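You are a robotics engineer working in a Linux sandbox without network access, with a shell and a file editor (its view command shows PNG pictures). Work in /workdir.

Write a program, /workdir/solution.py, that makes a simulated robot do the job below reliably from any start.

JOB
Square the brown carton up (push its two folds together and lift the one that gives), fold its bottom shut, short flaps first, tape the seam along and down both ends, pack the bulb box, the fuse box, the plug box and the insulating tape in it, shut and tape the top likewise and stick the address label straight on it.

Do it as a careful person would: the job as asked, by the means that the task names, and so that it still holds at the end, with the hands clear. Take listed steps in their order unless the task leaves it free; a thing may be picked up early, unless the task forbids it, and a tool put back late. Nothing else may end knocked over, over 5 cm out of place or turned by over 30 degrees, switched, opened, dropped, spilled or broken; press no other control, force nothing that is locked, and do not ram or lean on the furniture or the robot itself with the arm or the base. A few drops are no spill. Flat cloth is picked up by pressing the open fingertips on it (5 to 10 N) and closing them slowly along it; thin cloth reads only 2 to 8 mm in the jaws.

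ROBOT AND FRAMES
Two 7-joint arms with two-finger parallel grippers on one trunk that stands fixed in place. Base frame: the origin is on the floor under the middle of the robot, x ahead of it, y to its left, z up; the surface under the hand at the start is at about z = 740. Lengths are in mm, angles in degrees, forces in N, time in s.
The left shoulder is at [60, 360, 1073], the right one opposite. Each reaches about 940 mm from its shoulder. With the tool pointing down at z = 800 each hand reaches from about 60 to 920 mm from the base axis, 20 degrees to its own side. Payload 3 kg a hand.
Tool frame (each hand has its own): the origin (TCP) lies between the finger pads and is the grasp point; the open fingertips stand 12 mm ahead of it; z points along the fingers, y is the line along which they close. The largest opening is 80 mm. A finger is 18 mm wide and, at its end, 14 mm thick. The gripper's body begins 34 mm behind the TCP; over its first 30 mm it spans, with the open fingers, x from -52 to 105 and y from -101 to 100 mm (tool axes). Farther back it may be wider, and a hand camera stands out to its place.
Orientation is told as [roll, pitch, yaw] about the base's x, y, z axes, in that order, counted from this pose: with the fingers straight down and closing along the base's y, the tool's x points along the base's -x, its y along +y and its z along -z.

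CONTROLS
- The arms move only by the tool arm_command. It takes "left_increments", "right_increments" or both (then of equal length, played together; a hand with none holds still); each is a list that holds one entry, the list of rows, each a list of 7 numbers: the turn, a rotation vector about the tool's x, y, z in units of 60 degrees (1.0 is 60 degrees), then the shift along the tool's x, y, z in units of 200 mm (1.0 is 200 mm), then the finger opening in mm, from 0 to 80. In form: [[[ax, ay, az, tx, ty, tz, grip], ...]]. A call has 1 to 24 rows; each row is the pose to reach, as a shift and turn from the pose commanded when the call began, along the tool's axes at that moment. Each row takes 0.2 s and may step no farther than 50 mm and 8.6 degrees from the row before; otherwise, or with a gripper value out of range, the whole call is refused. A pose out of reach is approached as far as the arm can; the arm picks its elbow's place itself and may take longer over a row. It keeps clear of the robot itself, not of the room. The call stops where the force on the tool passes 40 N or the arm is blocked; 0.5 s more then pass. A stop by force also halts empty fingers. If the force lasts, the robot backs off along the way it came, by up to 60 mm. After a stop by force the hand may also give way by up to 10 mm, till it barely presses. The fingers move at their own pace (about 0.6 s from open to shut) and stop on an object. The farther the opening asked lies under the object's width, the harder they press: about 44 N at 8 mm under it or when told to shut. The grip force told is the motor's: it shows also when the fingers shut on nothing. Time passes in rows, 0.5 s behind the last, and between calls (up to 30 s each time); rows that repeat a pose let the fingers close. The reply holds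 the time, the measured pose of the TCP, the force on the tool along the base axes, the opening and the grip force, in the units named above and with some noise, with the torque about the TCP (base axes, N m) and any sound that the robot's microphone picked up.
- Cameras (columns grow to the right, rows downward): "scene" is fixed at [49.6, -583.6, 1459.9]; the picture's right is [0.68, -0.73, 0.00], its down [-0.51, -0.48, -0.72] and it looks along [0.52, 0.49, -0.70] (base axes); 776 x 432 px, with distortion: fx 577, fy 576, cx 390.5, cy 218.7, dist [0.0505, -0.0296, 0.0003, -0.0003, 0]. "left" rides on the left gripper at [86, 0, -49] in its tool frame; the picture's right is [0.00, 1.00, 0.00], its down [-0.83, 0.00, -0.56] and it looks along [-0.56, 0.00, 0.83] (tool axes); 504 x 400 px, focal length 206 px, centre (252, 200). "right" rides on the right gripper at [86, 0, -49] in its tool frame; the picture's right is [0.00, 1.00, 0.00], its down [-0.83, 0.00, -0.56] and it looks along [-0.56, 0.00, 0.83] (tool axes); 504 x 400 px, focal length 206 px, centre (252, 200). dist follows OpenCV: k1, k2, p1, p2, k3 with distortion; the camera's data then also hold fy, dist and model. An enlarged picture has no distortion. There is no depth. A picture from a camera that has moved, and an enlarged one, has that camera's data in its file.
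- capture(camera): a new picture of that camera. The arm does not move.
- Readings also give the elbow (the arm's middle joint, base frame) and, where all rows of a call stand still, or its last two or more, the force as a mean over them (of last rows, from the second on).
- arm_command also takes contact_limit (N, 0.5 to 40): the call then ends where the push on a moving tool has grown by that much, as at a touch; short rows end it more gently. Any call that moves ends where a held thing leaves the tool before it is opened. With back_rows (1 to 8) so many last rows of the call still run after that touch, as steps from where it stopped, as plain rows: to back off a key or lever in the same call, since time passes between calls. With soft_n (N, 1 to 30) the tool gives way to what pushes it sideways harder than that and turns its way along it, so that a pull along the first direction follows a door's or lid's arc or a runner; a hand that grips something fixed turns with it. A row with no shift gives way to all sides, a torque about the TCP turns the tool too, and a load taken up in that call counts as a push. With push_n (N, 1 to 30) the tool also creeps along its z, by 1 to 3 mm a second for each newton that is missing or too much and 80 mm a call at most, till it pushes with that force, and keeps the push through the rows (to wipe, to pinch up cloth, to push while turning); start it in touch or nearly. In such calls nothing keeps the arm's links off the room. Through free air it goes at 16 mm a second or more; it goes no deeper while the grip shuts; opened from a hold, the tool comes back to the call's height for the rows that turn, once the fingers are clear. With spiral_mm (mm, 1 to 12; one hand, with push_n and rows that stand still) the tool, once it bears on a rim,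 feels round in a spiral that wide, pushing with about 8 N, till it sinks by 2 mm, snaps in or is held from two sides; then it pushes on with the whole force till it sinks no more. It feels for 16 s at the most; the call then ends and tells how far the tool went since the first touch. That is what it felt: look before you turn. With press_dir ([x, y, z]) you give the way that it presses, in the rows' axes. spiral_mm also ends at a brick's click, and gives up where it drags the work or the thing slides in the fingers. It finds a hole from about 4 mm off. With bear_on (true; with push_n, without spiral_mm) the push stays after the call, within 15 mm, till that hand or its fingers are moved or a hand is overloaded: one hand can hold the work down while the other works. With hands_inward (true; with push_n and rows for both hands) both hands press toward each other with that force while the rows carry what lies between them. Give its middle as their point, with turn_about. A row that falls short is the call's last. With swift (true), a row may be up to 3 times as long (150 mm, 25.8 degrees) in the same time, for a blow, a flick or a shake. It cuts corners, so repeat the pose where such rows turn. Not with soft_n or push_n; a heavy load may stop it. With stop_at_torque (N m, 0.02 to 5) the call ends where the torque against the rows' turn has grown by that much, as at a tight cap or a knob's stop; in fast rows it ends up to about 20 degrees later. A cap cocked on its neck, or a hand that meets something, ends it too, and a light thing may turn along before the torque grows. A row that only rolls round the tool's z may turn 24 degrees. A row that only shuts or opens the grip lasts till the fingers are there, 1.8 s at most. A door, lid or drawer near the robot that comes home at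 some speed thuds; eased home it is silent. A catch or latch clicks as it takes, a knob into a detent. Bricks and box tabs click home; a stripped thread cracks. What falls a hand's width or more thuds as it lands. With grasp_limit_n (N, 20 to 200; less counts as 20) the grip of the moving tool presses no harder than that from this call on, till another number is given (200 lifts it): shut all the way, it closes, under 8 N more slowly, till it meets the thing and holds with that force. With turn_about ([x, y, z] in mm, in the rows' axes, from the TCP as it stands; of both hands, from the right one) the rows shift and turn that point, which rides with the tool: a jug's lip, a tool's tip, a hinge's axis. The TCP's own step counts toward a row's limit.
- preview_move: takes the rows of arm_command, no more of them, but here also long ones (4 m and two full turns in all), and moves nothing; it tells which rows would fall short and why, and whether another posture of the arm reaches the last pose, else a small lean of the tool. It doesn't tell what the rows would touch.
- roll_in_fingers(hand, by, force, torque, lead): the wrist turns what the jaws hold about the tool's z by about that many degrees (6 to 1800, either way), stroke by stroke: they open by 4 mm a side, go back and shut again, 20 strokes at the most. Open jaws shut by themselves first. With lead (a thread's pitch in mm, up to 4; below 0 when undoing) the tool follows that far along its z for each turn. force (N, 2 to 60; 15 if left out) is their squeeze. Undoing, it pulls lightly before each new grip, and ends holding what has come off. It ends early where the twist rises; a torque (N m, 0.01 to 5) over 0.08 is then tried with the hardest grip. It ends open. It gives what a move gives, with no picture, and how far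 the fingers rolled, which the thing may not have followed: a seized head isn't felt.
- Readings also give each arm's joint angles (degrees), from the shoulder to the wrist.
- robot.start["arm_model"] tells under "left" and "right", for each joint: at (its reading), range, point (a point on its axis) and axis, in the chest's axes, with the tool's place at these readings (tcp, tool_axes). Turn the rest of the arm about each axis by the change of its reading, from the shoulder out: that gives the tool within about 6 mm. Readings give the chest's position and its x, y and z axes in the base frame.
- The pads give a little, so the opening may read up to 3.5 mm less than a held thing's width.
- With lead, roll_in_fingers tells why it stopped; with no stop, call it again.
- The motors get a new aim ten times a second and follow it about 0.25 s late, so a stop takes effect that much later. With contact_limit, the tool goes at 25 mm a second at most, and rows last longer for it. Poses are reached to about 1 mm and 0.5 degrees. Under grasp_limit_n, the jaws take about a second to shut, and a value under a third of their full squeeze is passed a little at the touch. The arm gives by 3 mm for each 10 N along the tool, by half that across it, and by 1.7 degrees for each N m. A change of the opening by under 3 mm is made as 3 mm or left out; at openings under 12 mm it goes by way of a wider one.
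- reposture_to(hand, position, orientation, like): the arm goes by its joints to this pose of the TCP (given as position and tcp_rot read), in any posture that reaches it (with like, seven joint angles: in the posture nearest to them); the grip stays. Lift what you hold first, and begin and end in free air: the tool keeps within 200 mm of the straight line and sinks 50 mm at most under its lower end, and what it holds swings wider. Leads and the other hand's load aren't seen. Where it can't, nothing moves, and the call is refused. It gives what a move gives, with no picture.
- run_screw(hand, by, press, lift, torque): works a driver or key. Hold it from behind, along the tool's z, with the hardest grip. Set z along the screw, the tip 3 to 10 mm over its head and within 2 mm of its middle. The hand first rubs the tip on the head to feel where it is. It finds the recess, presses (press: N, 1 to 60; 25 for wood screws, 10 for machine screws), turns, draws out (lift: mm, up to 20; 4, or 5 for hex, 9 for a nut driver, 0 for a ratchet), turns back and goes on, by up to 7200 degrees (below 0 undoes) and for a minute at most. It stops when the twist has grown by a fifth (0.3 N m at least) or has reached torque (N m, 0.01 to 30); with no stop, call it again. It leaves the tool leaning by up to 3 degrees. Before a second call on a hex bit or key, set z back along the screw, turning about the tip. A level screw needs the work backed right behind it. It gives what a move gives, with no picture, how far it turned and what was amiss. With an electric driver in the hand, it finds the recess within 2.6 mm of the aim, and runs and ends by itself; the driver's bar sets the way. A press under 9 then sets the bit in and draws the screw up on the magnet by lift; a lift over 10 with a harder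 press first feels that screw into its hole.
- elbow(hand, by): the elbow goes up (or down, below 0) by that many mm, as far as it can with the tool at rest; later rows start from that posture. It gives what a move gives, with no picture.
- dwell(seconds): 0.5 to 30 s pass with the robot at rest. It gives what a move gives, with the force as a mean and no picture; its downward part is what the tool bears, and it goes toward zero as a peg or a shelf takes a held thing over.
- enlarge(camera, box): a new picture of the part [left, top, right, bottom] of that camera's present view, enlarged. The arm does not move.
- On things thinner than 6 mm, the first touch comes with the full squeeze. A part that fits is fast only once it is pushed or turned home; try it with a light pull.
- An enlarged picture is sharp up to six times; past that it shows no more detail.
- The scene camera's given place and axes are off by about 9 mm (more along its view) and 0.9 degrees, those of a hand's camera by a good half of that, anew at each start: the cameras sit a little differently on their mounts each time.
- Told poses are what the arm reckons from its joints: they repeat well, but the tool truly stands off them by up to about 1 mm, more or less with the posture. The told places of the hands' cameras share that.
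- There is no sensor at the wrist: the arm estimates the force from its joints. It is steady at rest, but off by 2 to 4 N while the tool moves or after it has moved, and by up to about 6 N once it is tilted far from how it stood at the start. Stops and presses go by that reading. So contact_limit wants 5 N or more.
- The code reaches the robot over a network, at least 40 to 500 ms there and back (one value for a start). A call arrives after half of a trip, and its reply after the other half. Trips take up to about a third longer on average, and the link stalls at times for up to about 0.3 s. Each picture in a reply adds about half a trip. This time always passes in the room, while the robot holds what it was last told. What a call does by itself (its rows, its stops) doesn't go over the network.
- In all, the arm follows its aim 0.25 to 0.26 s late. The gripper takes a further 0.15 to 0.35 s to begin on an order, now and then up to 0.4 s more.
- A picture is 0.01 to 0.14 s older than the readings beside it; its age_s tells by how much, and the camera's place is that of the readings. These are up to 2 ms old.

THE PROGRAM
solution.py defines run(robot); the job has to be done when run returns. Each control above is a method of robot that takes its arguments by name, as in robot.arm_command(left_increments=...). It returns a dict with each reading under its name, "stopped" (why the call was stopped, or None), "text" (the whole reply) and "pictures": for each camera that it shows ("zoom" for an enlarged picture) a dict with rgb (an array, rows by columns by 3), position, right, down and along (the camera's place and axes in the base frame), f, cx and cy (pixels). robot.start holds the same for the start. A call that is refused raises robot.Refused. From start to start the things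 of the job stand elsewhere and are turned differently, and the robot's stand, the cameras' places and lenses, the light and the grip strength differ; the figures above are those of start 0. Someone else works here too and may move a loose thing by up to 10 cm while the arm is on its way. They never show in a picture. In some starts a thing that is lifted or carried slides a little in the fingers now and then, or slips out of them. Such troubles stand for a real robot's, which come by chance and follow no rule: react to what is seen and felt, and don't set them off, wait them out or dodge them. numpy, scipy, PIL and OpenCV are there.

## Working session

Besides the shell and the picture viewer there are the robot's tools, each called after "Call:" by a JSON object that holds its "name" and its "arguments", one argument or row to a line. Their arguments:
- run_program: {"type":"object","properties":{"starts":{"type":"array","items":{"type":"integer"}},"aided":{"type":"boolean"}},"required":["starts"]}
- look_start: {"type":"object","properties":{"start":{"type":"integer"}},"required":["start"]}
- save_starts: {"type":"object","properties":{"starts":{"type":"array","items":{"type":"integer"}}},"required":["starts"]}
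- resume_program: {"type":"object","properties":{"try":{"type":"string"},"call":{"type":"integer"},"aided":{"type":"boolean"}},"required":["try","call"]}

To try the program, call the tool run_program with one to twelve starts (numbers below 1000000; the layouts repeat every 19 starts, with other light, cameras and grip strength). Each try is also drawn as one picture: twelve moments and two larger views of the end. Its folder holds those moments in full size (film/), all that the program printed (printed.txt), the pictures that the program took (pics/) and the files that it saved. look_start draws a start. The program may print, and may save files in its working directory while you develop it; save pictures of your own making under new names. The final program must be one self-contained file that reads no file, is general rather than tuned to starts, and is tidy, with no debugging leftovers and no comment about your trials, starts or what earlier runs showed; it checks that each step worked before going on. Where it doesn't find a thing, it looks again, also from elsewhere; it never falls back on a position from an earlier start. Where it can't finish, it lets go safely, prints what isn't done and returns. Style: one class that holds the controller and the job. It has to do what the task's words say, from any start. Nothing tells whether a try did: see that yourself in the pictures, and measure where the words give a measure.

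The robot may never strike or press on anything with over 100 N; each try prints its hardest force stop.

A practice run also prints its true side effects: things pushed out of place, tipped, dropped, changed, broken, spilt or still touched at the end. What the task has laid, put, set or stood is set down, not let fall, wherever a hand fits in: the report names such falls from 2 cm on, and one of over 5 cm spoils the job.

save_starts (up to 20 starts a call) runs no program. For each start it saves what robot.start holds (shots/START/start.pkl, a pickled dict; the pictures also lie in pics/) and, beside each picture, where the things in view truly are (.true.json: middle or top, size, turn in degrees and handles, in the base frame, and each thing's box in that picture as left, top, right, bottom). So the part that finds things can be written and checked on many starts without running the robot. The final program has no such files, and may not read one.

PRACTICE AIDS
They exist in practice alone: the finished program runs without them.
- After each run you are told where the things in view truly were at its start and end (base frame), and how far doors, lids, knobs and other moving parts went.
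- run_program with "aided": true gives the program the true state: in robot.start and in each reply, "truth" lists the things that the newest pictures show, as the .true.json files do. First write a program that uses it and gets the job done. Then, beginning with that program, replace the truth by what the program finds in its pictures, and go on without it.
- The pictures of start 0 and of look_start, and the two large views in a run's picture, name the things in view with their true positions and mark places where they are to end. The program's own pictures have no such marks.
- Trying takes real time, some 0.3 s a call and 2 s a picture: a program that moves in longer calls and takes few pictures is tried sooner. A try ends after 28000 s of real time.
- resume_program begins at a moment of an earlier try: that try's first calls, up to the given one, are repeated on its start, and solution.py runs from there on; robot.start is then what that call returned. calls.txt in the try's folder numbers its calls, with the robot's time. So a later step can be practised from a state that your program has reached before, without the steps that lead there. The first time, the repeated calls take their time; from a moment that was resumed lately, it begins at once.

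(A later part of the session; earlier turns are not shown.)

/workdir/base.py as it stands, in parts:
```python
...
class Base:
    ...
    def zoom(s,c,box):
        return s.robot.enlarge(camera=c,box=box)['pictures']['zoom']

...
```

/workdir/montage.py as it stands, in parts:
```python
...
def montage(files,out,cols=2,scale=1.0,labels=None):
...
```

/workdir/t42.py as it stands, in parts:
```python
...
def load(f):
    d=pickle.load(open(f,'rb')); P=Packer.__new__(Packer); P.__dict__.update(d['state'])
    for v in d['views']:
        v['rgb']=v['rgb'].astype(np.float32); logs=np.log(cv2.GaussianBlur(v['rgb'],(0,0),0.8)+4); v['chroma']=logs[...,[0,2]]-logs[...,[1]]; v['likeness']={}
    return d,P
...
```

Call:
{"name": "run_program", "arguments": {
  "starts": [174,175,176,177,178,179,180,181,182,183]
}}

```text
start 174: the program ran to its end; ended at 1346 s after 691 calls; force stops 0; side effects: none; picture: runs/135_start174/film.png
truly, at the start (base frame, mm): brown carton middle [533.0, -130.0, 742.0], turned -90.0 degrees; bulb box middle [385.0, 41.0, 760.0], turned 112.0 degrees; brown carton inside top [488.0, -130.0, 818.0], turned -90.0 degrees; fuse box middle [397.0, 190.0, 752.0], turned -20.0 degrees; plug box middle [570.0, 162.0, 760.0], turned 89.0 degrees; insulating tape middle [552.0, 32.0, 749.0], turned -89.0 degrees; address label middle [658.0, 125.0, 815.0], turned -90.0 degrees; brown carton back wall middle [533.0, -280.0, 751.0], turned to 178.0 degrees (shut 90.0, open 0.0); brown carton right wall middle [533.0, -315.0, 744.0], turned to 2.0 degrees (shut 90.0, open 0.0); brown carton back top flap middle [622.0, -280.0, 751.0], turned to 0.0 degrees (shut 90.0, open 0.0); brown carton right top flap middle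 [618.0, -315.0, 744.0], turned to -0.0 degrees (shut 90.0, open 0.0); brown carton back bottom flap middle [444.0, -280.0, 751.0], turned to 0.0 degrees (shut 90.0, open 0.0); brown carton right bottom flap middle [448.0, -315.0, 744.0], turned to -0.0 degrees (shut 90.0, open 0.0); brown carton front top flap middle [622.0, -130.0, 742.0], turned to 0.0 degrees (shut 90.0, open 0.0); brown carton left wall middle [533.0, -95.0, 748.0], turned to 2.0 degrees (shut 90.0, open 0.0); brown carton front bottom flap middle [444.0, -130.0, 742.0], turned to 0.0 degrees (shut 90.0, open 0.0)
truly, at the end (base frame, mm): brown carton middle [518.0, -97.0, 792.0], turned 30.0 degrees; brown carton inside top [556.0, -164.0, 748.0], turned 30.0 degrees; plug box middle [539.0, -124.0, 763.0], turned -150.0 degrees; insulating tape middle [545.0, -137.0, 793.0], turned 29.0 degrees; address label middle [546.0, -129.0, 845.0], turned -60.0 degrees; red tape gun middle [563.0, -527.0, 769.0], turned 10.0 degrees
truly, parts that move: brown carton back wall turns from 90 (shut) to 0 (open) degrees: 178 at the start, 46.2 to 178 on the way, 91.9 at the end; brown carton right wall turns from 90 (shut) to 0 (open) degrees: 2 at the start, 2 to 133.8 on the way, 88.1 at the end; brown carton back top flap turns from 90 (shut) to 0 (open) degrees: 0 at the start, -87.5 to 90.3 on the way, 90.2 at the end; brown carton right top flap turns from 90 (shut) to 0 (open) degrees: -0 at the start, -0 to 147.6 on the way, 90 at the end; brown carton back bottom flap turns from 90 (shut) to 0 (open) degrees: 0 at the start, -0.2 to 90.3 on the way, 90 at the end; brown carton right bottom flap turns from 90 (shut) to 0 (open) degrees: -0 at the start, -0 to 147.6 on the way, 89.7 at the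 end; brown carton front top flap turns from 90 (shut) to 0 (open) degrees: 0 at the start, -87.2 to 90.3 on the way, 90.3 at the end; brown carton left wall turns from 90 (shut) to 0 (open) degrees: 2 at the start, 2 to 133.8 on the way, 88.1 at the end

start 175: the program ran to its end; ended at 1517 s after 690 calls; force stops 0; side effects: none; picture: runs/135_start175/film.png
truly, at the start (base frame, mm): brown carton middle [484.0, -167.0, 742.0], turned -72.0 degrees; bulb box middle [563.0, 40.0, 760.0], turned -148.0 degrees; brown carton inside top [441.0, -180.0, 818.0], turned -72.0 degrees; fuse box middle [430.0, 95.0, 752.0], turned -23.0 degrees; plug box middle [518.0, 166.0, 760.0], turned 86.0 degrees; insulating tape middle [663.0, -24.0, 749.0], turned -44.0 degrees; address label middle [665.0, 130.0, 815.0], turned -87.0 degrees; brown carton back top flap middle [614.0, -282.0, 751.0], turned to 0.0 degrees (shut 90.0, open 0.0); brown carton back wall middle [530.0, -309.0, 751.0], turned to 178.0 degrees (shut 90.0, open 0.0); brown carton right wall middle [541.0, -343.0, 744.0], turned to 2.0 degrees (shut 90.0, open 0.0); brown carton front top flap middle [568.0, -139.0, 742.0], turned to 0.0 degrees (shut 90.0, open 0.0); brown carton left top flap middle [554.0, -107.0, 748.0], turned to 0.0 degrees (shut 90.0, open 0.0); brown carton left wall middle [473.0, -133.0, 748.0], turned to 2.0 degrees (shut 90.0, open 0.0); brown carton back bottom flap middle [445.0, -336.0, 751.0], turned to 0.0 degrees (shut 90.0, open 0.0); brown carton right bottom flap middle [460.0, -369.0, 744.0], turned to -0.0 degrees (shut 90.0, open 0.0); brown carton front bottom flap middle [399.0, -194.0, 742.0], turned to 0.0 degrees (shut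 90.0, open 0.0)
truly, at the end (base frame, mm): brown carton middle [524.0, -94.0, 792.0], turned 30.0 degrees; bulb box middle [573.0, -190.0, 764.0], turned 119.0 degrees; insulating tape middle [544.0, -136.0, 795.0], turned 137.0 degrees; address label middle [547.0, -126.0, 845.0], turned -60.0 degrees
truly, parts that move: brown carton back top flap turns from 90 (shut) to 0 (open) degrees: 0 at the start, -88 to 90.3 on the way, 90.2 at the end; brown carton back wall turns from 90 (shut) to 0 (open) degrees: 178 at the start, 45.9 to 178 on the way, 91.7 at the end; brown carton right wall turns from 90 (shut) to 0 (open) degrees: 2 at the start, 2 to 134.1 on the way, 88.3 at the end; brown carton front top flap turns from 90 (shut) to 0 (open) degrees: 0 at the start, -86.5 to 90.3 on the way, 90.3 at the end; brown carton left top flap turns from 90 (shut) to 0 (open) degrees: 0 at the start, -1.3 to 146.9 on the way, 90 at the end; brown carton left wall turns from 90 (shut) to 0 (open) degrees: 2 at the start, 2 to 134.1 on the way, 88.3 at the end; brown carton back bottom flap turns from 90 (shut) to 0 (open) degrees: 0 at the start, -0.1 to 90.3 on the way, 90 at the end; brown carton right bottom flap turns from 90 (shut) to 0 (open) degrees: -0 at the start, -0 to 149.3 on the way, 89.7 at the end
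Trouble: stopped in row 5 (right hand): the held thing left the tool; the commanded pose is now the measured one

start 176: the program ran to its end; ended at 1483 s after 669 calls; force stops 0; side effects: none; picture: runs/135_start176/film.png
truly, at the start (base frame, mm): brown carton middle [464.0, -172.0, 742.0], turned -70.0 degrees; bulb box middle [429.0, 35.0, 760.0], turned -114.0 degrees; brown carton inside top [422.0, -187.0, 818.0], turned -70.0 degrees; fuse box middle [455.0, 156.0, 752.0], turned -109.0 degrees; plug box middle [531.0, 182.0, 760.0], turned 94.0 degrees; insulating tape middle [567.0, 45.0, 749.0], turned -177.0 degrees; address label middle [676.0, 57.0, 815.0], turned -92.0 degrees; brown carton back bottom flap middle [432.0, -343.0, 751.0], turned to 0.0 degrees (shut 90.0, open 0.0); brown carton back wall middle [515.0, -313.0, 751.0], turned to 178.0 degrees (shut 90.0, open 0.0); brown carton front bottom flap middle [380.0, -202.0, 742.0], turned to 0.0 degrees (shut 90.0, open 0.0); brown carton back top flap middle [599.0, -282.0, 751.0], turned to 0.0 degrees (shut 90.0, open 0.0); box file middle [913.0, 115.0, 890.0], turned -88.0 degrees; brown carton left bottom flap middle [372.0, -168.0, 748.0], turned to 0.0 degrees (shut 90.0, open 0.0); brown carton left wall middle [452.0, -139.0, 748.0], turned to 2.0 degrees (shut 90.0, open 0.0); label feeder middle [702.0, 56.0, 777.0], turned -92.0 degrees; brown carton front top flap middle [547.0, -141.0, 742.0], turned to 0.0 degrees (shut 90.0, open 0.0)
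truly, at the end (base frame, mm): brown carton middle [519.0, -93.0, 792.0], turned 29.0 degrees; bulb box middle [578.0, -182.0, 764.0], turned -61.0 degrees; insulating tape middle [540.0, -121.0, 793.0], turned -34.0 degrees; address label middle [544.0, -127.0, 845.0], turned -60.0 degrees
truly, parts that move: brown carton back bottom flap turns from 90 (shut) to 0 (open) degrees: 0 at the start, -0.3 to 90.3 on the way, 90 at the end; brown carton back wall turns from 90 (shut) to 0 (open) degrees: 178 at the start, 46.2 to 178 on the way, 92.3 at the end; brown carton front bottom flap turns from 90 (shut) to 0 (open) degrees: 0 at the start, 0 to 90.3 on the way, 90 at the end; brown carton back top flap turns from 90 (shut) to 0 (open) degrees: 0 at the start, -87 to 90.3 on the way, 90.2 at the end; brown carton left bottom flap turns from 90 (shut) to 0 (open) degrees: 0 at the start, 0 to 147 on the way, 89.7 at the end; brown carton left wall turns from 90 (shut) to 0 (open) degrees: 2 at the start, 2 to 133.8 on the way, 87.7 at the end; brown carton front top flap turns from 90 (shut) to 0 (open) degrees: 0 at the start, -86.9 to 90.3 on the way, 90.3 at the end; brown carton left top flap turns from 90 (shut) to 0 (open) degrees: 0 at the start, -0.1 to 147.5 on the way, 90 at the end

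start 177: the program ran to its end; ended at 1441 s after 695 calls; force stops 0; side effects: none; picture: runs/135_start177/film.png
truly, at the start (base frame, mm): brown carton middle [387.0, -90.0, 742.0], turned -94.0 degrees; bulb box middle [397.0, 98.0, 760.0], turned 47.0 degrees; brown carton inside top [343.0, -87.0, 818.0], turned -94.0 degrees; fuse box middle [360.0, 204.0, 752.0], turned 7.0 degrees; plug box middle [449.0, 198.0, 760.0], turned 91.0 degrees; insulating tape middle [556.0, 58.0, 749.0], turned -54.0 degrees; address label middle [544.0, 194.0, 815.0], turned -80.0 degrees; label feeder middle [570.0, 199.0, 777.0], turned -80.0 degrees; carton leaflet middle [786.0, -145.0, 873.0], turned -94.0 degrees; brown carton back top flap middle [464.0, -247.0, 751.0], turned to 0.0 degrees (shut 90.0, open 0.0); brown carton right top flap middle [458.0, -281.0, 744.0], turned to -0.0 degrees (shut 90.0, open 0.0); box file middle [813.0, 165.0, 890.0], turned -88.0 degrees; brown carton front top flap middle [476.0, -97.0, 742.0], turned to 0.0 degrees (shut 90.0, open 0.0); red tape gun middle [503.0, -487.0, 769.0], turned 8.0 degrees; brown carton back wall middle [376.0, -240.0, 751.0], turned to 178.0 degrees (shut 90.0, open 0.0); brown carton right wall middle [373.0, -275.0, 744.0], turned to 2.0 degrees (shut 90.0, open 0.0)
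truly, at the end (base frame, mm): brown carton middle [443.0, -134.0, 792.0], turned 40.0 degrees; bulb box middle [512.0, -215.0, 764.0], turned 130.0 degrees; fuse box middle [515.0, -215.0, 796.0], turned -50.0 degrees; plug box middle [466.0, -157.0, 763.0], turned -140.0 degrees; insulating tape middle [464.0, -155.0, 793.0], turned -47.0 degrees; address label middle [473.0, -163.0, 845.0], turned -50.0 degrees; red tape gun middle [501.0, -487.0, 769.0], turned 9.0 degrees; brown carton left top flap middle [436.0, -238.0, 839.0], turned to 90.0 degrees (shut 90.0, open 0.0)
truly, parts that move: brown carton back top flap turns from 90 (shut) to 0 (open) degrees: 0 at the start, -88.5 to 90.3 on the way, 90.2 at the end; brown carton right top flap turns from 90 (shut) to 0 (open) degrees: -0 at the start, -0 to 146.6 on the way, 90 at the end; brown carton front top flap turns from 90 (shut) to 0 (open) degrees: 0 at the start, -87.6 to 90.3 on the way, 90.3 at the end; brown carton back wall turns from 90 (shut) to 0 (open) degrees: 178 at the start, 46.1 to 178 on the way, 92.2 at the end; brown carton right wall turns from 90 (shut) to 0 (open) degrees: 2 at the start, 2 to 133.9 on the way, 87.8 at the end; brown carton left top flap turns from 90 (shut) to 0 (open) degrees: 0 at the start, 0 to 147.3 on the way, 90 at the end; brown carton back bottom flap turns from 90 (shut) to 0 (open) degrees: 0 at the start, 0 to 90.4 on the way, 90 at the end; brown carton right bottom flap turns from 90 (shut) to 0 (open) degrees: -0 at the start, -0 to 149.5 on the way, 89.7 at the end
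Trouble: stopped in row 7 (right hand): the held thing left the tool; the commanded pose is now the measured one

start 178: the program ran to its end; ended at 1272 s after 684 calls; force stops 0; side effects: none; picture: runs/135_start178/film.png
truly, at the start (base frame, mm): bulb box middle [327.0, 94.0, 760.0], turned 59.0 degrees; brown carton inside top [341.0, -116.0, 819.0], turned -79.0 degrees; fuse box middle [331.0, 236.0, 752.0], turned 39.0 degrees; plug box middle [452.0, 228.0, 760.0], turned -172.0 degrees; insulating tape middle [424.0, 134.0, 749.0], turned 46.0 degrees; address label middle [574.0, 203.0, 815.0], turned -83.0 degrees; carton leaflet middle [757.0, -188.0, 873.0], turned -94.0 degrees; brown carton back top flap middle [502.0, -236.0, 751.0], turned to 0.0 degrees (shut 90.0, open 0.0); label feeder middle [600.0, 206.0, 777.0], turned -83.0 degrees; brown carton back wall middle [414.0, -254.0, 751.0], turned to 178.0 degrees (shut 90.0, open 0.0); brown carton right wall middle [421.0, -288.0, 744.0], turned to 2.0 degrees (shut 90.0, open 0.0); brown carton front top flap middle [472.0, -89.0, 742.0], turned to 0.0 degrees (shut 90.0, open 0.0); red tape gun middle [451.0, -428.0, 769.0], turned 19.0 degrees; brown carton left top flap middle [462.0, -56.0, 748.0], turned to 0.0 degrees (shut 90.0, open 0.0); box file middle [813.0, 165.0, 890.0], turned -88.0 degrees; brown carton left wall middle [378.0, -72.0, 748.0], turned to 2.0 degrees (shut 90.0, open 0.0)
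truly, at the end (base frame, mm): brown carton middle [419.0, -129.0, 792.0], turned 40.0 degrees; bulb box middle [489.0, -210.0, 764.0], turned 130.0 degrees; fuse box middle [491.0, -212.0, 796.0], turned -50.0 degrees; plug box middle [442.0, -152.0, 763.0], turned 41.0 degrees; insulating tape middle [447.0, -160.0, 793.0], turned -60.0 degrees; address label middle [448.0, -157.0, 845.0], turned -50.0 degrees; red tape gun middle [450.0, -424.0, 769.0], turned 18.0 degrees; brown carton left top flap middle [412.0, -233.0, 839.0], turned to 90.0 degrees (shut 90.0, open 0.0)
truly, parts that move: brown carton back top flap turns from 90 (shut) to 0 (open) degrees: 0 at the start, -88.4 to 90.3 on the way, 90.2 at the end; brown carton back wall turns from 90 (shut) to 0 (open) degrees: 178 at the start, 46 to 178 on the way, 91.2 at the end; brown carton right wall turns from 90 (shut) to 0 (open) degrees: 2 at the start, 2 to 134 on the way, 88.8 at the end; brown carton front top flap turns from 90 (shut) to 0 (open) degrees: 0 at the start, -88 to 90.3 on the way, 90.3 at the end; brown carton left top flap turns from 90 (shut) to 0 (open) degrees: 0 at the start, -0.1 to 147 on the way, 90 at the end; brown carton left wall turns from 90 (shut) to 0 (open) degrees: 2 at the start, 2 to 134 on the way, 88.8 at the end; brown carton back bottom flap turns from 90 (shut) to 0 (open) degrees: 0 at the start, -0.2 to 90.3 on the way, 90 at the end; brown carton right bottom flap turns from 90 (shut) to 0 (open) degrees: -0 at the start, -0 to 149.4 on the way, 89.7 at the end

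start 179: the program ran to its end; ended at 1753 s after 724 calls; force stops 0; side effects: none; picture: runs/135_start179/film.png
truly, at the start (base frame, mm): brown carton middle [521.0, -150.0, 742.0], turned -77.0 degrees; bulb box middle [446.0, 64.0, 760.0], turned -59.0 degrees; brown carton inside top [478.0, -160.0, 818.0], turned -77.0 degrees; fuse box middle [413.0, 177.0, 752.0], turned -68.0 degrees; plug box middle [539.0, 159.0, 760.0], turned 160.0 degrees; insulating tape middle [549.0, 32.0, 749.0], turned -160.0 degrees; address label middle [661.0, 60.0, 815.0], turned -80.0 degrees; brown carton back wall middle [556.0, -296.0, 751.0], turned to 178.0 degrees (shut 90.0, open 0.0); brown carton back bottom flap middle [469.0, -316.0, 751.0], turned to 0.0 degrees (shut 90.0, open 0.0); brown carton front bottom flap middle [435.0, -171.0, 742.0], turned to 0.0 degrees (shut 90.0, open 0.0); brown carton left wall middle [513.0, -116.0, 748.0], turned to 2.0 degrees (shut 90.0, open 0.0); brown carton left bottom flap middle [430.0, -136.0, 748.0], turned to 0.0 degrees (shut 90.0, open 0.0); brown carton right wall middle [564.0, -330.0, 744.0], turned to 2.0 degrees (shut 90.0, open 0.0); brown carton right bottom flap middle [481.0, -350.0, 744.0], turned to -0.0 degrees (shut 90.0, open 0.0); label feeder middle [686.0, 65.0, 777.0], turned -80.0 degrees; brown carton back top flap middle [642.0, -275.0, 751.0], turned to 0.0 degrees (shut 90.0, open 0.0)
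truly, at the end (base frame, mm): brown carton middle [519.0, -96.0, 792.0], turned 30.0 degrees; fuse box middle [575.0, -185.0, 796.0], turned -60.0 degrees; plug box middle [538.0, -119.0, 763.0], turned 30.0 degrees; insulating tape middle [539.0, -121.0, 793.0], turned -9.0 degrees; address label middle [548.0, -127.0, 845.0], turned -60.0 degrees; red tape gun middle [554.0, -523.0, 769.0], turned 16.0 degrees
truly, parts that move: brown carton back wall turns from 90 (shut) to 0 (open) degrees: 178 at the start, 46.1 to 178 on the way, 92.5 at the end; brown carton back bottom flap turns from 90 (shut) to 0 (open) degrees: 0 at the start, 0 to 90.3 on the way, 90 at the end; brown carton front bottom flap turns from 90 (shut) to 0 (open) degrees: 0 at the start, 0 to 90.3 on the way, 90 at the end; brown carton left wall turns from 90 (shut) to 0 (open) degrees: 2 at the start, 2 to 133.9 on the way, 87.5 at the end; brown carton left bottom flap turns from 90 (shut) to 0 (open) degrees: 0 at the start, 0 to 148 on the way, 89.7 at the end; brown carton right wall turns from 90 (shut) to 0 (open) degrees: 2 at the start, 2 to 133.9 on the way, 87.5 at the end; brown carton right bottom flap turns from 90 (shut) to 0 (open) degrees: -0 at the start, -0 to 149 on the way, 89.7 at the end; brown carton back top flap turns from 90 (shut) to 0 (open) degrees: 0 at the start, -87.8 to 90.3 on the way, 90.2 at the end
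Trouble: stopped (right hand): the held thing left the tool; the commanded pose is now the measured one

start 180: the program ran to its end; ended at 1377 s after 700 calls; force stops 0; side effects: none; picture: runs/135_start180/film.png
truly, at the start (base frame, mm): brown carton middle [461.0, -103.0, 742.0], turned -90.0 degrees; bulb box middle [444.0, 76.0, 760.0], turned 78.0 degrees; brown carton inside top [416.0, -104.0, 818.0], turned -90.0 degrees; fuse box middle [318.0, 143.0, 752.0], turned -169.0 degrees; plug box middle [469.0, 197.0, 760.0], turned 178.0 degrees; insulating tape middle [554.0, 91.0, 749.0], turned -35.0 degrees; address label middle [571.0, 205.0, 815.0], turned -86.0 degrees; label feeder middle [597.0, 207.0, 777.0], turned -86.0 degrees; brown carton back wall middle [462.0, -253.0, 751.0], turned to 178.0 degrees (shut 90.0, open 0.0); brown carton back top flap middle [551.0, -253.0, 751.0], turned to 0.0 degrees (shut 90.0, open 0.0); brown carton back bottom flap middle [373.0, -254.0, 751.0], turned to 0.0 degrees (shut 90.0, open 0.0); box file middle [813.0, 165.0, 890.0], turned -88.0 degrees; brown carton left wall middle [461.0, -68.0, 748.0], turned to 2.0 degrees (shut 90.0, open 0.0); brown carton front top flap middle [550.0, -103.0, 742.0], turned to 0.0 degrees (shut 90.0, open 0.0); brown carton left top flap middle [546.0, -68.0, 748.0], turned to 0.0 degrees (shut 90.0, open 0.0); brown carton front bottom flap middle [372.0, -104.0, 742.0], turned to 0.0 degrees (shut 90.0, open 0.0)
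truly, at the end (base frame, mm): brown carton middle [469.0, -125.0, 792.0], turned 40.0 degrees; plug box middle [493.0, -148.0, 763.0], turned -141.0 degrees; insulating tape middle [493.0, -149.0, 793.0], turned -24.0 degrees; address label middle [499.0, -153.0, 845.0], turned -51.0 degrees; red tape gun middle [481.0, -468.0, 769.0], turned 11.0 degrees
truly, parts that move: brown carton back wall turns from 90 (shut) to 0 (open) degrees: 178 at the start, 46.1 to 178 on the way, 92 at the end; brown carton back top flap turns from 90 (shut) to 0 (open) degrees: 0 at the start, -87.8 to 90.3 on the way, 90.2 at the end; brown carton back bottom flap turns from 90 (shut) to 0 (open) degrees: 0 at the start, 0 to 90.3 on the way, 90 at the end; brown carton left wall turns from 90 (shut) to 0 (open) degrees: 2 at the start, 2 to 133.9 on the way, 88 at the end; brown carton front top flap turns from 90 (shut) to 0 (open) degrees: 0 at the start, -88.2 to 90.3 on the way, 90.3 at the end; brown carton left top flap turns from 90 (shut) to 0 (open) degrees: 0 at the start, 0 to 147.7 on the way, 90 at the end; brown carton front bottom flap turns from 90 (shut) to 0 (open) degrees: 0 at the start, 0 to 90.3 on the way, 90 at the end; brown carton left bottom flap turns from 90 (shut) to 0 (open) degrees: 0 at the start, 0 to 148.7 on the way, 89.7 at the end
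Trouble: stopped in row 6 (right hand): the held thing left the tool; the commanded pose is now the measured one

start 181: the program ran to its end; ended at 1478 s after 650 calls; force stops 0; side effects: none; picture: runs/135_start181/film.png
truly, at the start (base frame, mm): brown carton middle [612.0, -171.0, 742.0], turned -101.0 degrees; bulb box middle [487.0, 34.0, 760.0], turned 12.0 degrees; brown carton inside top [568.0, -163.0, 818.0], turned -101.0 degrees; fuse box middle [443.0, 124.0, 752.0], turned -75.0 degrees; plug box middle [573.0, 118.0, 760.0], turned -128.0 degrees; insulating tape middle [587.0, 5.0, 749.0], turned 146.0 degrees; address label middle [708.0, 75.0, 815.0], turned -90.0 degrees; brown carton back bottom flap middle [496.0, -301.0, 751.0], turned to 0.0 degrees (shut 90.0, open 0.0); brown carton right bottom flap middle [493.0, -337.0, 744.0], turned to -0.0 degrees (shut 90.0, open 0.0); brown carton back wall middle [583.0, -318.0, 751.0], turned to 178.0 degrees (shut 90.0, open 0.0); brown carton front bottom flap middle [525.0, -154.0, 742.0], turned to 0.0 degrees (shut 90.0, open 0.0); label feeder middle [734.0, 75.0, 777.0], turned -90.0 degrees; brown carton right wall middle [576.0, -353.0, 744.0], turned to 2.0 degrees (shut 90.0, open 0.0); brown carton left bottom flap middle [535.0, -121.0, 748.0], turned to 0.0 degrees (shut 90.0, open 0.0); brown carton left wall middle [619.0, -137.0, 748.0], turned to 2.0 degrees (shut 90.0, open 0.0); brown carton back top flap middle [670.0, -336.0, 751.0], turned to 0.0 degrees (shut 90.0, open 0.0)
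truly, at the end (base frame, mm): brown carton middle [521.0, -99.0, 792.0], turned 30.0 degrees; bulb box middle [579.0, -191.0, 764.0], turned -60.0 degrees; insulating tape middle [542.0, -128.0, 793.0], turned -66.0 degrees; address label middle [547.0, -131.0, 845.0], turned -60.0 degrees
truly, parts that move: brown carton back bottom flap turns from 90 (shut) to 0 (open) degrees: 0 at the start, -0.1 to 90.3 on the way, 90 at the end; brown carton right bottom flap turns from 90 (shut) to 0 (open) degrees: -0 at the start, -0 to 148.6 on the way, 89.7 at the end; brown carton back wall turns from 90 (shut) to 0 (open) degrees: 178 at the start, 46.2 to 178 on the way, 92.5 at the end; brown carton front bottom flap turns from 90 (shut) to 0 (open) degrees: 0 at the start, 0 to 90.3 on the way, 90 at the end; brown carton right wall turns from 90 (shut) to 0 (open) degrees: 2 at the start, 2 to 133.8 on the way, 87.5 at the end; brown carton left bottom flap turns from 90 (shut) to 0 (open) degrees: 0 at the start, 0 to 146.4 on the way, 89.7 at the end; brown carton left wall turns from 90 (shut) to 0 (open) degrees: 2 at the start, 2 to 133.8 on the way, 87.5 at the end; brown carton back top flap turns from 90 (shut) to 0 (open) degrees: 0 at the start, -88.5 to 90.3 on the way, 90.2 at the end

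start 182: the program ran to its end; ended at 1434 s after 681 calls; force stops 0; side effects: none; picture: runs/135_start182/film.png
truly, at the start (base frame, mm): brown carton middle [573.0, -191.0, 742.0], turned -86.0 degrees; bulb box middle [369.0, -106.0, 760.0], turned -29.0 degrees; brown carton inside top [528.0, -194.0, 818.0], turned -86.0 degrees; fuse box middle [417.0, 44.0, 752.0], turned 91.0 degrees; plug box middle [513.0, 85.0, 760.0], turned -19.0 degrees; insulating tape middle [502.0, -21.0, 749.0], turned -123.0 degrees; address label middle [614.0, 72.0, 815.0], turned -85.0 degrees; label feeder middle [640.0, 74.0, 777.0], turned -85.0 degrees; brown carton back bottom flap middle [495.0, -347.0, 751.0], turned to 0.0 degrees (shut 90.0, open 0.0); brown carton back wall middle [584.0, -340.0, 751.0], turned to 178.0 degrees (shut 90.0, open 0.0); brown carton right bottom flap middle [501.0, -381.0, 744.0], turned to -0.0 degrees (shut 90.0, open 0.0); brown carton front bottom flap middle [484.0, -197.0, 742.0], turned to 0.0 degrees (shut 90.0, open 0.0); brown carton right wall middle [586.0, -375.0, 744.0], turned to 2.0 degrees (shut 90.0, open 0.0); brown carton left bottom flap middle [485.0, -162.0, 748.0], turned to 0.0 degrees (shut 90.0, open 0.0); brown carton left wall middle [570.0, -156.0, 748.0], turned to 2.0 degrees (shut 90.0, open 0.0); brown carton back top flap middle [672.0, -334.0, 751.0], turned to 0.0 degrees (shut 90.0, open 0.0)
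truly, at the end (base frame, mm): brown carton middle [485.0, -189.0, 792.0], turned 30.0 degrees; brown carton inside top [523.0, -256.0, 748.0], turned 30.0 degrees; fuse box middle [541.0, -282.0, 796.0], turned 120.0 degrees; plug box middle [503.0, -215.0, 763.0], turned -150.0 degrees; insulating tape middle [503.0, -216.0, 793.0], turned 175.0 degrees; address label middle [512.0, -222.0, 845.0], turned -60.0 degrees; brown carton left top flap middle [461.0, -292.0, 839.0], turned to 89.9 degrees (shut 90.0, open 0.0); red tape gun middle [526.0, -581.0, 769.0], turned 14.0 degrees; brown carton left wall middle [428.0, -311.0, 792.0], turned to 88.8 degrees (shut 90.0, open 0.0)
truly, parts that move: brown carton back bottom flap turns from 90 (shut) to 0 (open) degrees: 0 at the start, 0 to 90.3 on the way, 90 at the end; brown carton back wall turns from 90 (shut) to 0 (open) degrees: 178 at the start, 45.8 to 178 on the way, 91.2 at the end; brown carton right bottom flap turns from 90 (shut) to 0 (open) degrees: -0 at the start, -0.1 to 149 on the way, 89.7 at the end; brown carton front bottom flap turns from 90 (shut) to 0 (open) degrees: 0 at the start, 0 to 90.3 on the way, 90 at the end; brown carton right wall turns from 90 (shut) to 0 (open) degrees: 2 at the start, 2 to 134.2 on the way, 88.8 at the end; brown carton left bottom flap turns from 90 (shut) to 0 (open) degrees: 0 at the start, 0 to 147.2 on the way, 89.7 at the end; brown carton left wall turns from 90 (shut) to 0 (open) degrees: 2 at the start, 2 to 134.2 on the way, 88.8 at the end; brown carton back top flap turns from 90 (shut) to 0 (open) degrees: 0 at the start, -88.5 to 90.3 on the way, 90.2 at the end

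start 183: the program ran to its end; ended at 1616 s after 711 calls; force stops 0; side effects: none; picture: runs/135_start183/film.png
truly, at the start (base frame, mm): brown carton middle [424.0, -189.0, 742.0], turned -104.0 degrees; bulb box middle [297.0, 30.0, 760.0], turned -114.0 degrees; brown carton inside top [381.0, -178.0, 818.0], turned -104.0 degrees; fuse box middle [392.0, 141.0, 752.0], turned 32.0 degrees; plug box middle [387.0, 53.0, 760.0], turned 161.0 degrees; insulating tape middle [622.0, -60.0, 749.0], turned -52.0 degrees; address label middle [575.0, 74.0, 815.0], turned -79.0 degrees; label feeder middle [601.0, 79.0, 777.0], turned -79.0 degrees; carton leaflet middle [818.0, -229.0, 873.0], turned -93.0 degrees; brown carton back top flap middle [475.0, -355.0, 751.0], turned to 0.0 degrees (shut 90.0, open 0.0); brown carton front top flap middle [511.0, -210.0, 742.0], turned to 0.0 degrees (shut 90.0, open 0.0); brown carton right top flap middle [463.0, -389.0, 744.0], turned to -0.0 degrees (shut 90.0, open 0.0); brown carton left top flap middle [515.0, -175.0, 748.0], turned to 0.0 degrees (shut 90.0, open 0.0); red tape gun middle [514.0, -551.0, 769.0], turned 25.0 degrees; brown carton back wall middle [389.0, -334.0, 751.0], turned to 178.0 degrees (shut 90.0, open 0.0); box file middle [813.0, 65.0, 890.0], turned -88.0 degrees
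truly, at the end (base frame, mm): brown carton middle [561.0, -319.0, 792.0], turned -150.0 degrees; insulating tape middle [540.0, -288.0, 793.0], turned -137.0 degrees; address label middle [508.0, -219.0, 845.0], turned -60.0 degrees; brown carton right top flap middle [458.0, -289.0, 839.0], turned to 90.0 degrees (shut 90.0, open 0.0); red tape gun middle [517.0, -547.0, 769.0], turned 25.0 degrees; brown carton right wall middle [425.0, -309.0, 792.0], turned to 88.9 degrees (shut 90.0, open 0.0); brown carton front top flap middle [542.0, -286.0, 843.0], turned to 90.2 degrees (shut 90.0, open 0.0)
truly, parts that move: brown carton back top flap turns from 90 (shut) to 0 (open) degrees: 0 at the start, -87 to 90.3 on the way, 90.3 at the end; brown carton front top flap turns from 90 (shut) to 0 (open) degrees: 0 at the start, -86.8 to 90.3 on the way, 90.2 at the end; brown carton right top flap turns from 90 (shut) to 0 (open) degrees: -0 at the start, -0 to 146.7 on the way, 90 at the end; brown carton left top flap turns from 90 (shut) to 0 (open) degrees: 0 at the start, 0 to 147 on the way, 90 at the end; brown carton back wall turns from 90 (shut) to 0 (open) degrees: 178 at the start, 45.9 to 178 on the way, 91.1 at the end; brown carton right wall turns from 90 (shut) to 0 (open) degrees: 2 at the start, 2 to 134.1 on the way, 88.9 at the end; brown carton left wall turns from 90 (shut) to 0 (open) degrees: 2 at the start, 2 to 134.1 on the way, 88.9 at the end; brown carton back bottom flap turns from 90 (shut) to 0 (open) degrees: 0 at the start, -0.1 to 90.3 on the way, 90 at the end
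```

```bash
cd /workdir; cat montage.py; cat show.py; ls runs/135_start174 runs/135_start174/film; ls runs/135_start174/pics | wc -l; ls runs/135_start174/pics | tail -30; head -5 runs/135_start174/calls.txt; for s in $(seq 174 183); do echo $s $(cat runs/135_start$s/printed.txt); done
```

```text
import sys
from PIL import Image, ImageDraw
def montage(files,out,cols=2,scale=1.0,labels=None):
    ims=[Image.open(f).convert('RGB') if isinstance(f,str) else Image.fromarray(f) for f in files]
    w=int(max(i.width for i in ims)*scale); h=int(max(i.height for i in ims)*scale)
    rows=(len(ims)+cols-1)//cols
    M=Image.new('RGB',(w*cols,h*rows))
    for k,i in enumerate(ims):
        i=i.resize((int(i.width*scale),int(i.height*scale)),Image.LANCZOS)
        d=ImageDraw.Draw(i); t=labels[k] if labels else (files[k][-32:] if isinstance(files[k],str) else str(k))
        d.rectangle([0,0,6*len(t)+4,12],fill=(0,0,0)); d.text((2,0),t,fill=(255,255,0))
        M.paste(i,((k%cols)*w,(k//cols)*h))
    M.save(out)
if __name__=='__main__':
    montage(sys.argv[4:],sys.argv[1],int(sys.argv[2]),float(sys.argv[3]))
import sys,glob,numpy as np
from PIL import Image
from montage import montage
# usage: show.py pattern cols scale gamma [slice] [run]
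R=sorted(glob.glob('runs/*'))[-1] if len(sys.argv)<7 else glob.glob('runs/%s*'%sys.argv[6])[0]
f=sorted(glob.glob(R+'/'+sys.argv[1]))
if len(sys.argv)>5: f=eval('f[%s]'%sys.argv[5]) if ':' in sys.argv[5] else [f[i] for i in eval('[%s]'%sys.argv[5])]
g=float(sys.argv[4])
montage([(255*(np.array(Image.open(x).convert('RGB'))/255)**g).astype('uint8') for x in f],'v/a.png',int(sys.argv[2]),float(sys.argv[3]),[x.split('/')[-1] for x in f])
runs/135_start174:
calls.txt
film
film.png
pics
printed.txt
solution.py

runs/135_start174/film:
00_0s.png
01_33s.png
02_76s.png
03_125s.png
04_203s.png
05_301s.png
06_472s.png
07_657s.png
08_852s.png
09_995s.png
10_1166s.png
11_1346s.png
220
549_zoom.json
549_zoom.png
550_zoom.json
550_zoom.png
564_zoom.json
564_zoom.png
565_zoom.json
565_zoom.png
569_zoom.json
569_zoom.png
590_zoom.json
590_zoom.png
648_zoom.json
648_zoom.png
653_zoom.json
653_zoom.png
654_zoom.json
654_zoom.png
660_zoom.json
660_zoom.png
665_zoom.json
665_zoom.png
671_zoom.json
671_zoom.png
711_zoom.json
711_zoom.png
712_zoom.json
712_zoom.png
717_zoom.json
717_zoom.png
1 2.3 s arm_command
2 4.2 s reposture_to
3 6.0 s reposture_to
4 6.8 s arm_command
5 6.8 s capture
174
175 Trouble: stopped in row 5 (right hand): the held thing left the tool; the commanded pose is now the measured one
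176
177 Trouble: stopped in row 7 (right hand): the held thing left the tool; the commanded pose is now the measured one
178
179 Trouble: stopped (right hand): the held thing left the tool; the commanded pose is now the measured one
180 Trouble: stopped in row 6 (right hand): the held thing left the tool; the commanded pose is now the measured one
181
182
183
```

```bash
cd /workdir && python3 - <<'E'
import glob
from PIL import Image
from montage import montage
ims=[];L=[]
import numpy as np
for s in range(174,184):
    f=sorted(glob.glob(f'runs/135_start{s}/pics/*zoom.png'))[-1]
    a=np.array(Image.open(f).convert('RGB').resize((504,400)))
    ims.append((255*(a/255)**0.8).astype('uint8')); L.append(f'{s} '+f.split('/')[-1])
montage(ims,'v/a.png',4,0.9,L)
im=Image.open('runs/135_start174/film.png'); print(im.size)
E
ls runs/135_start174/pics/*.png | xargs -n1 basename | tr '\n' ' '; grep -n "capture\|enlarge" runs/135_start174/calls.txt | wc -l
```

```text
(1280, 1000)
000_left.png 000_right.png 000_scene.png 006_right.png 007_zoom.png 010_right.png 012_zoom.png 015_right.png 016_zoom.png 021_right.png 022_zoom.png 027_right.png 028_zoom.png 037_left.png 038_zoom.png 042_left.png 043_zoom.png 048_left.png 049_zoom.png 054_left.png 055_zoom.png 063_right.png 071_left.png 089_zoom.png 090_zoom.png 091_left.png 092_right.png 118_zoom.png 119_zoom.png 120_left.png 121_right.png 141_zoom.png 142_zoom.png 143_left.png 144_right.png 158_zoom.png 159_zoom.png 160_left.png 161_right.png 174_zoom.png 175_zoom.png 176_left.png 177_right.png 195_zoom.png 196_zoom.png 197_left.png 198_right.png 203_left.png 204_zoom.png 208_zoom.png 232_zoom.png 289_zoom.png 294_zoom.png 295_zoom.png 300_zoom.png 305_zoom.png 326_zoom.png 327_zoom.png 328_left.png 329_right.png 348_zoom.png 349_zoom.png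 350_left.png 351_right.png 362_zoom.png 363_zoom.png 364_left.png 365_right.png 369_left.png 370_zoom.png 375_zoom.png 382_right.png 387_right.png 390_zoom.png 398_right.png 402_right.png 406_zoom.png 415_left.png 416_zoom.png 420_zoom.png 431_left.png 439_zoom.png 451_right.png 456_right.png 463_zoom.png 479_right.png 483_right.png 490_zoom.png 491_zoom.png 503_zoom.png 504_zoom.png 520_zoom.png 521_zoom.png 534_zoom.png 535_zoom.png 549_zoom.png 550_zoom.png 564_zoom.png 565_zoom.png 569_zoom.png 590_zoom.png 648_zoom.png 653_zoom.png 654_zoom.png 660_zoom.png 665_zoom.png 671_zoom.png 711_zoom.png 712_zoom.png 717_zoom.png 107
```

View /workdir/v/a.png

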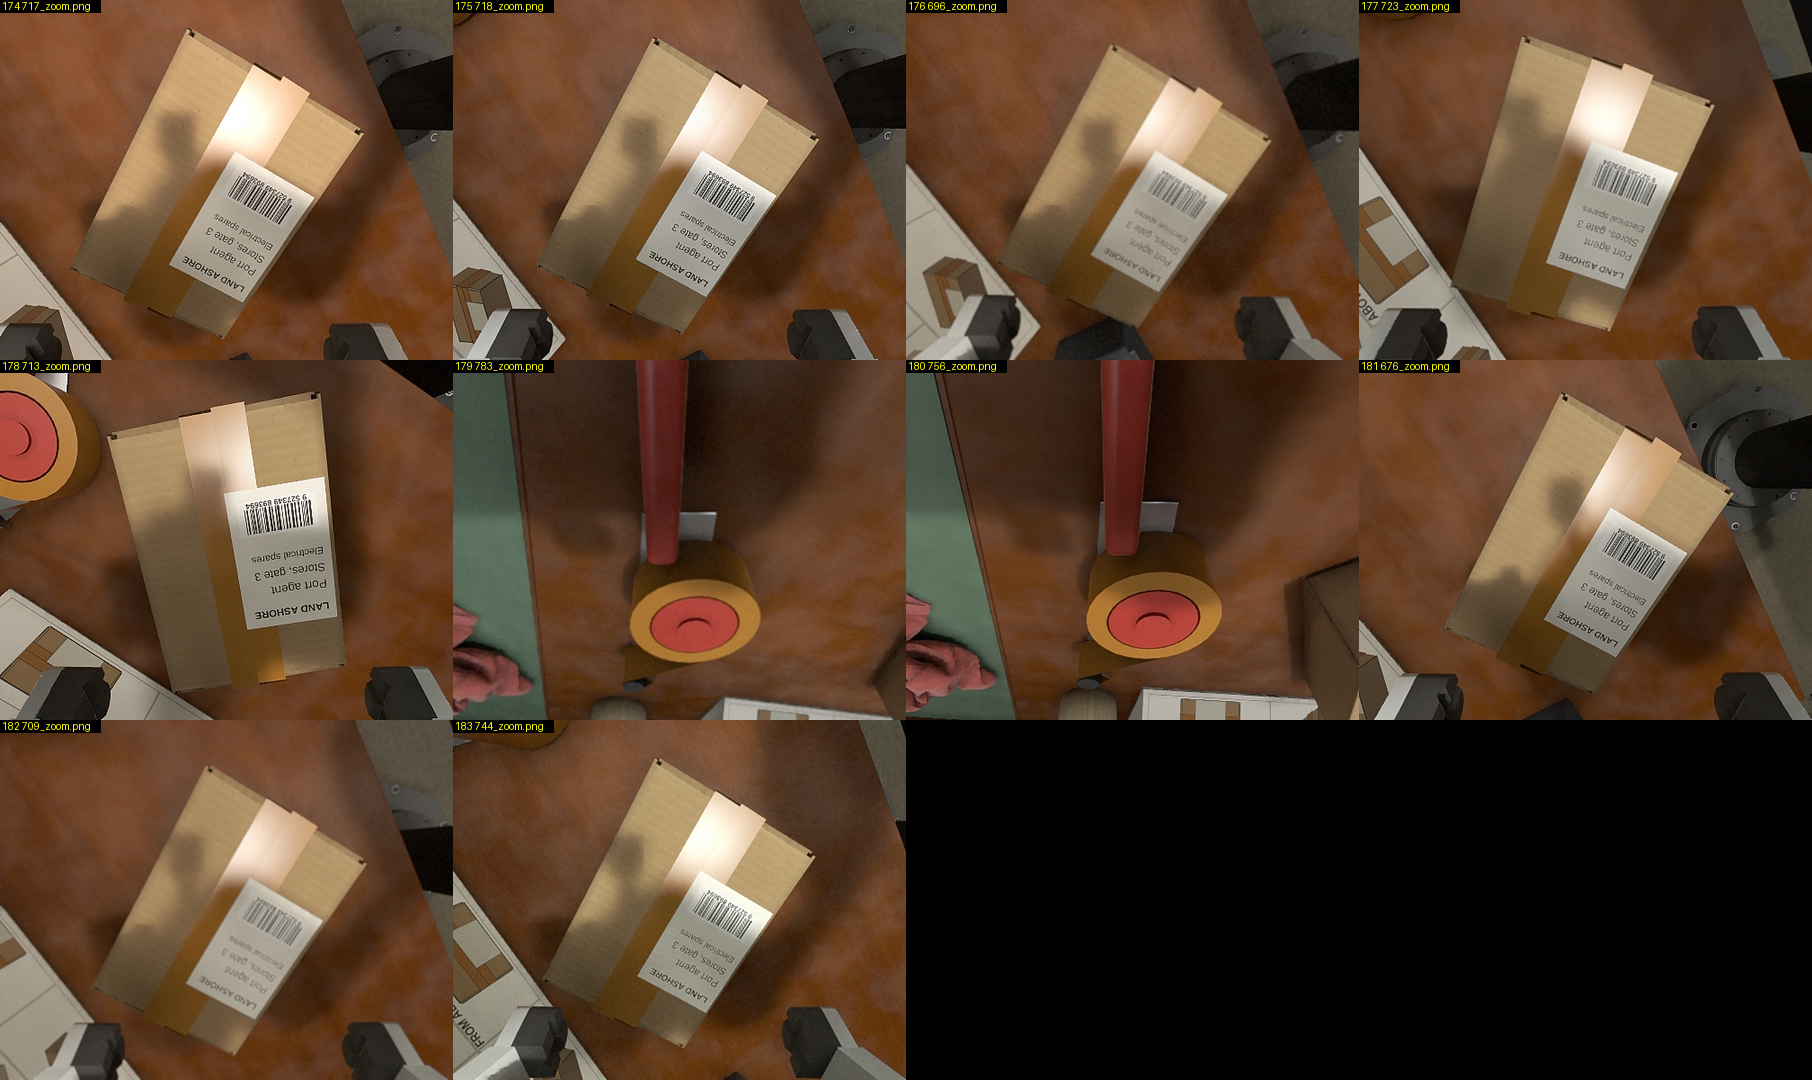

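```bash
cd /workdir && cat runs/135_start174/pics/300_zoom.json | head -c 600; echo; cat > vf.py <<'E'
import glob,json,sys,numpy as np
from PIL import Image
from montage import montage
run=sys.argv[1]; starts=eval(sys.argv[2]); ims=[];L=[]
for s in starts:
    sel=[]
    for f in sorted(glob.glob(f'runs/{run}_start{s}/pics/*zoom.json')):
        j=json.load(open(f)); p=j['position']; a=j['along']
        el=np.degrees(np.arcsin(-a[2]))
        if 38<el<62 and 985<p[2]<1075 and int(f.split('/')[-1][:3])>220: sel.append((f,round(el),round(p[2])))
    print(s,[(f.split('/')[-1][:3],e,z) for f,e,z in sel])
    for f,_,_ in sel:
        a=np.array(Image.open(f[:-4]+'png').convert('RGB').resize((504,400)))
        ims.append((255*(a/255)**0.7).astype('uint8')); L.append(f'{s} '+f.split('/')[-1][:3])
montage(ims,'v/a.png',int(sys.argv[3]),float(sys.argv[4]),L)
E
python3 vf.py 135 "range(174,184)" 8 0.48
```

```text
{"position": [520.9, 64.5, 1104.7], "right": [0.9848, 0.1741, -0.0006], "down": [0.1232, -0.6943, 0.7092], "along": [0.123, -0.6983, -0.7052], "f": 508.6, "cx": 251.4, "cy": 201.2, "age_s": 0.024}
174 [('660', 55, 1023), ('665', 55, 1022)]
175 [('662', 55, 1022), ('667', 55, 1022)]
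176 [('639', 55, 1022), ('645', 55, 1022)]
177 [('668', 45, 1032), ('674', 55, 1022)]
178 [('657', 45, 1032), ('663', 55, 1022)]
179 [('649', 55, 1022), ('655', 55, 1023)]
180 [('653', 45, 1032), ('659', 55, 1023)]
181 [('619', 55, 1023), ('625', 55, 1022)]
182 [('651', 55, 1063), ('656', 55, 1023)]
183 [('686', 55, 1064), ('691', 55, 1022)]
```

View /workdir/v/a.png

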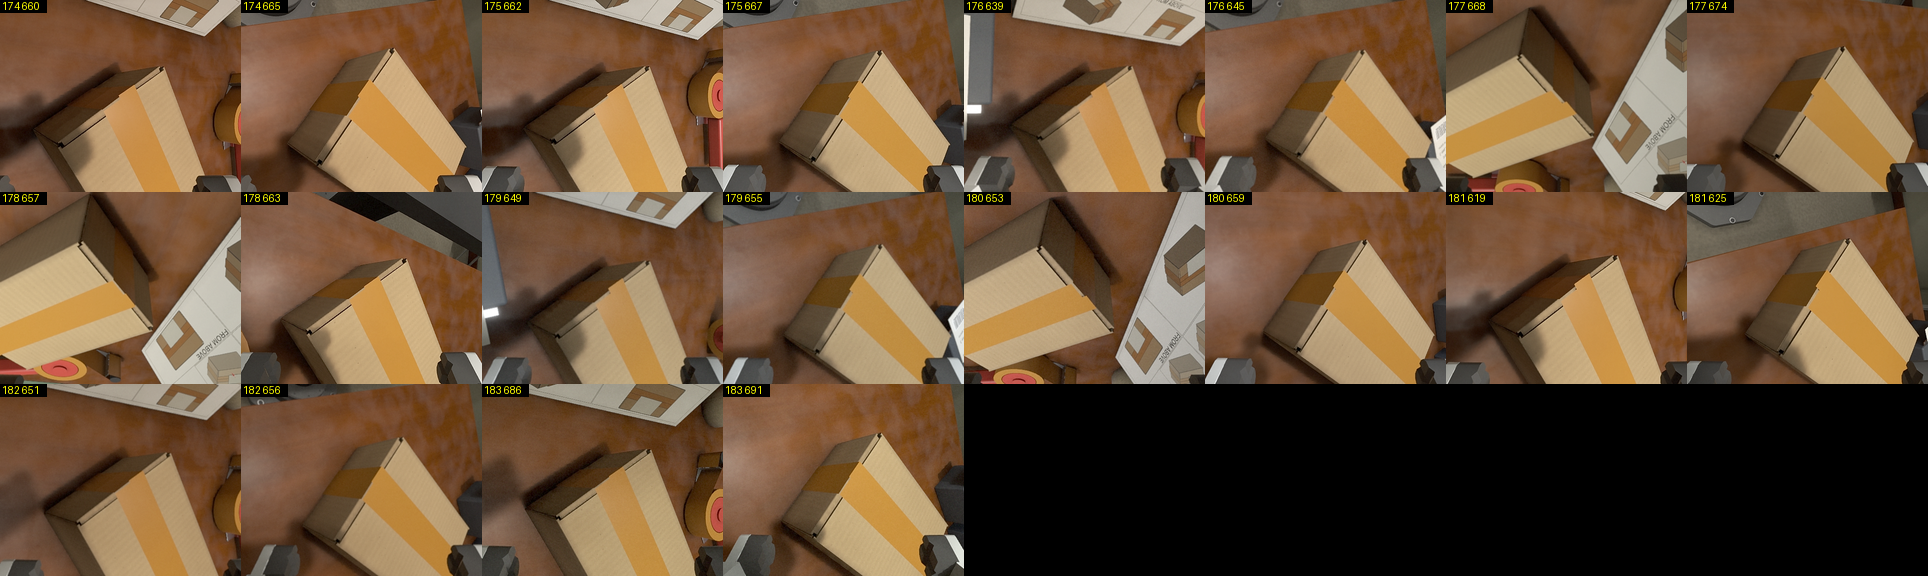

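```bash
cd /workdir && cat > vf2.py <<'E'
import glob,json,sys,numpy as np
from PIL import Image
from montage import montage
run=sys.argv[1]; starts=eval(sys.argv[2]); ims=[];L=[]
for s in starts:
    A=[]
    for f in sorted(glob.glob(f'runs/{run}_start{s}/pics/*zoom.json')):
        j=json.load(open(f)); A.append((int(f.split('/')[-1][:3]),f,np.degrees(np.arcsin(-j['along'][2])),j['position'][2]))
    N={a[0] for a in A}
    lone=[a for a in A if a[0]-1 not in N and a[0]+1 not in N and 38<a[2]<62 and a[0]>220]
    bot=[a for a in lone if 1075<a[3]<1150 and a[0]<450]; top=[a for a in lone if 985<a[3]<1075][:1]
    print(s,[a[0] for a in bot+top])
    for n,f,_,_ in bot+top:
        a=np.array(Image.open(f[:-4]+'png').convert('RGB').resize((504,400)))[40:360,50:450]
        ims.append((255*np.clip((a/255)**0.55*1.1,0,1)).astype('uint8')); L.append(f'{s} {n}')
montage(ims,'v/a.png',6,0.8,L)
E
python3 vf2.py 135 "range(174,184)"
```

```text
174 [300, 305, 660]
175 [295, 300, 662]
176 [290, 295, 639]
177 [310, 315, 668]
178 [319, 323, 657]
179 [297, 302, 649]
180 [309, 314, 653]
181 [298, 303, 619]
182 [304, 309, 651]
183 [316, 321, 686]
```

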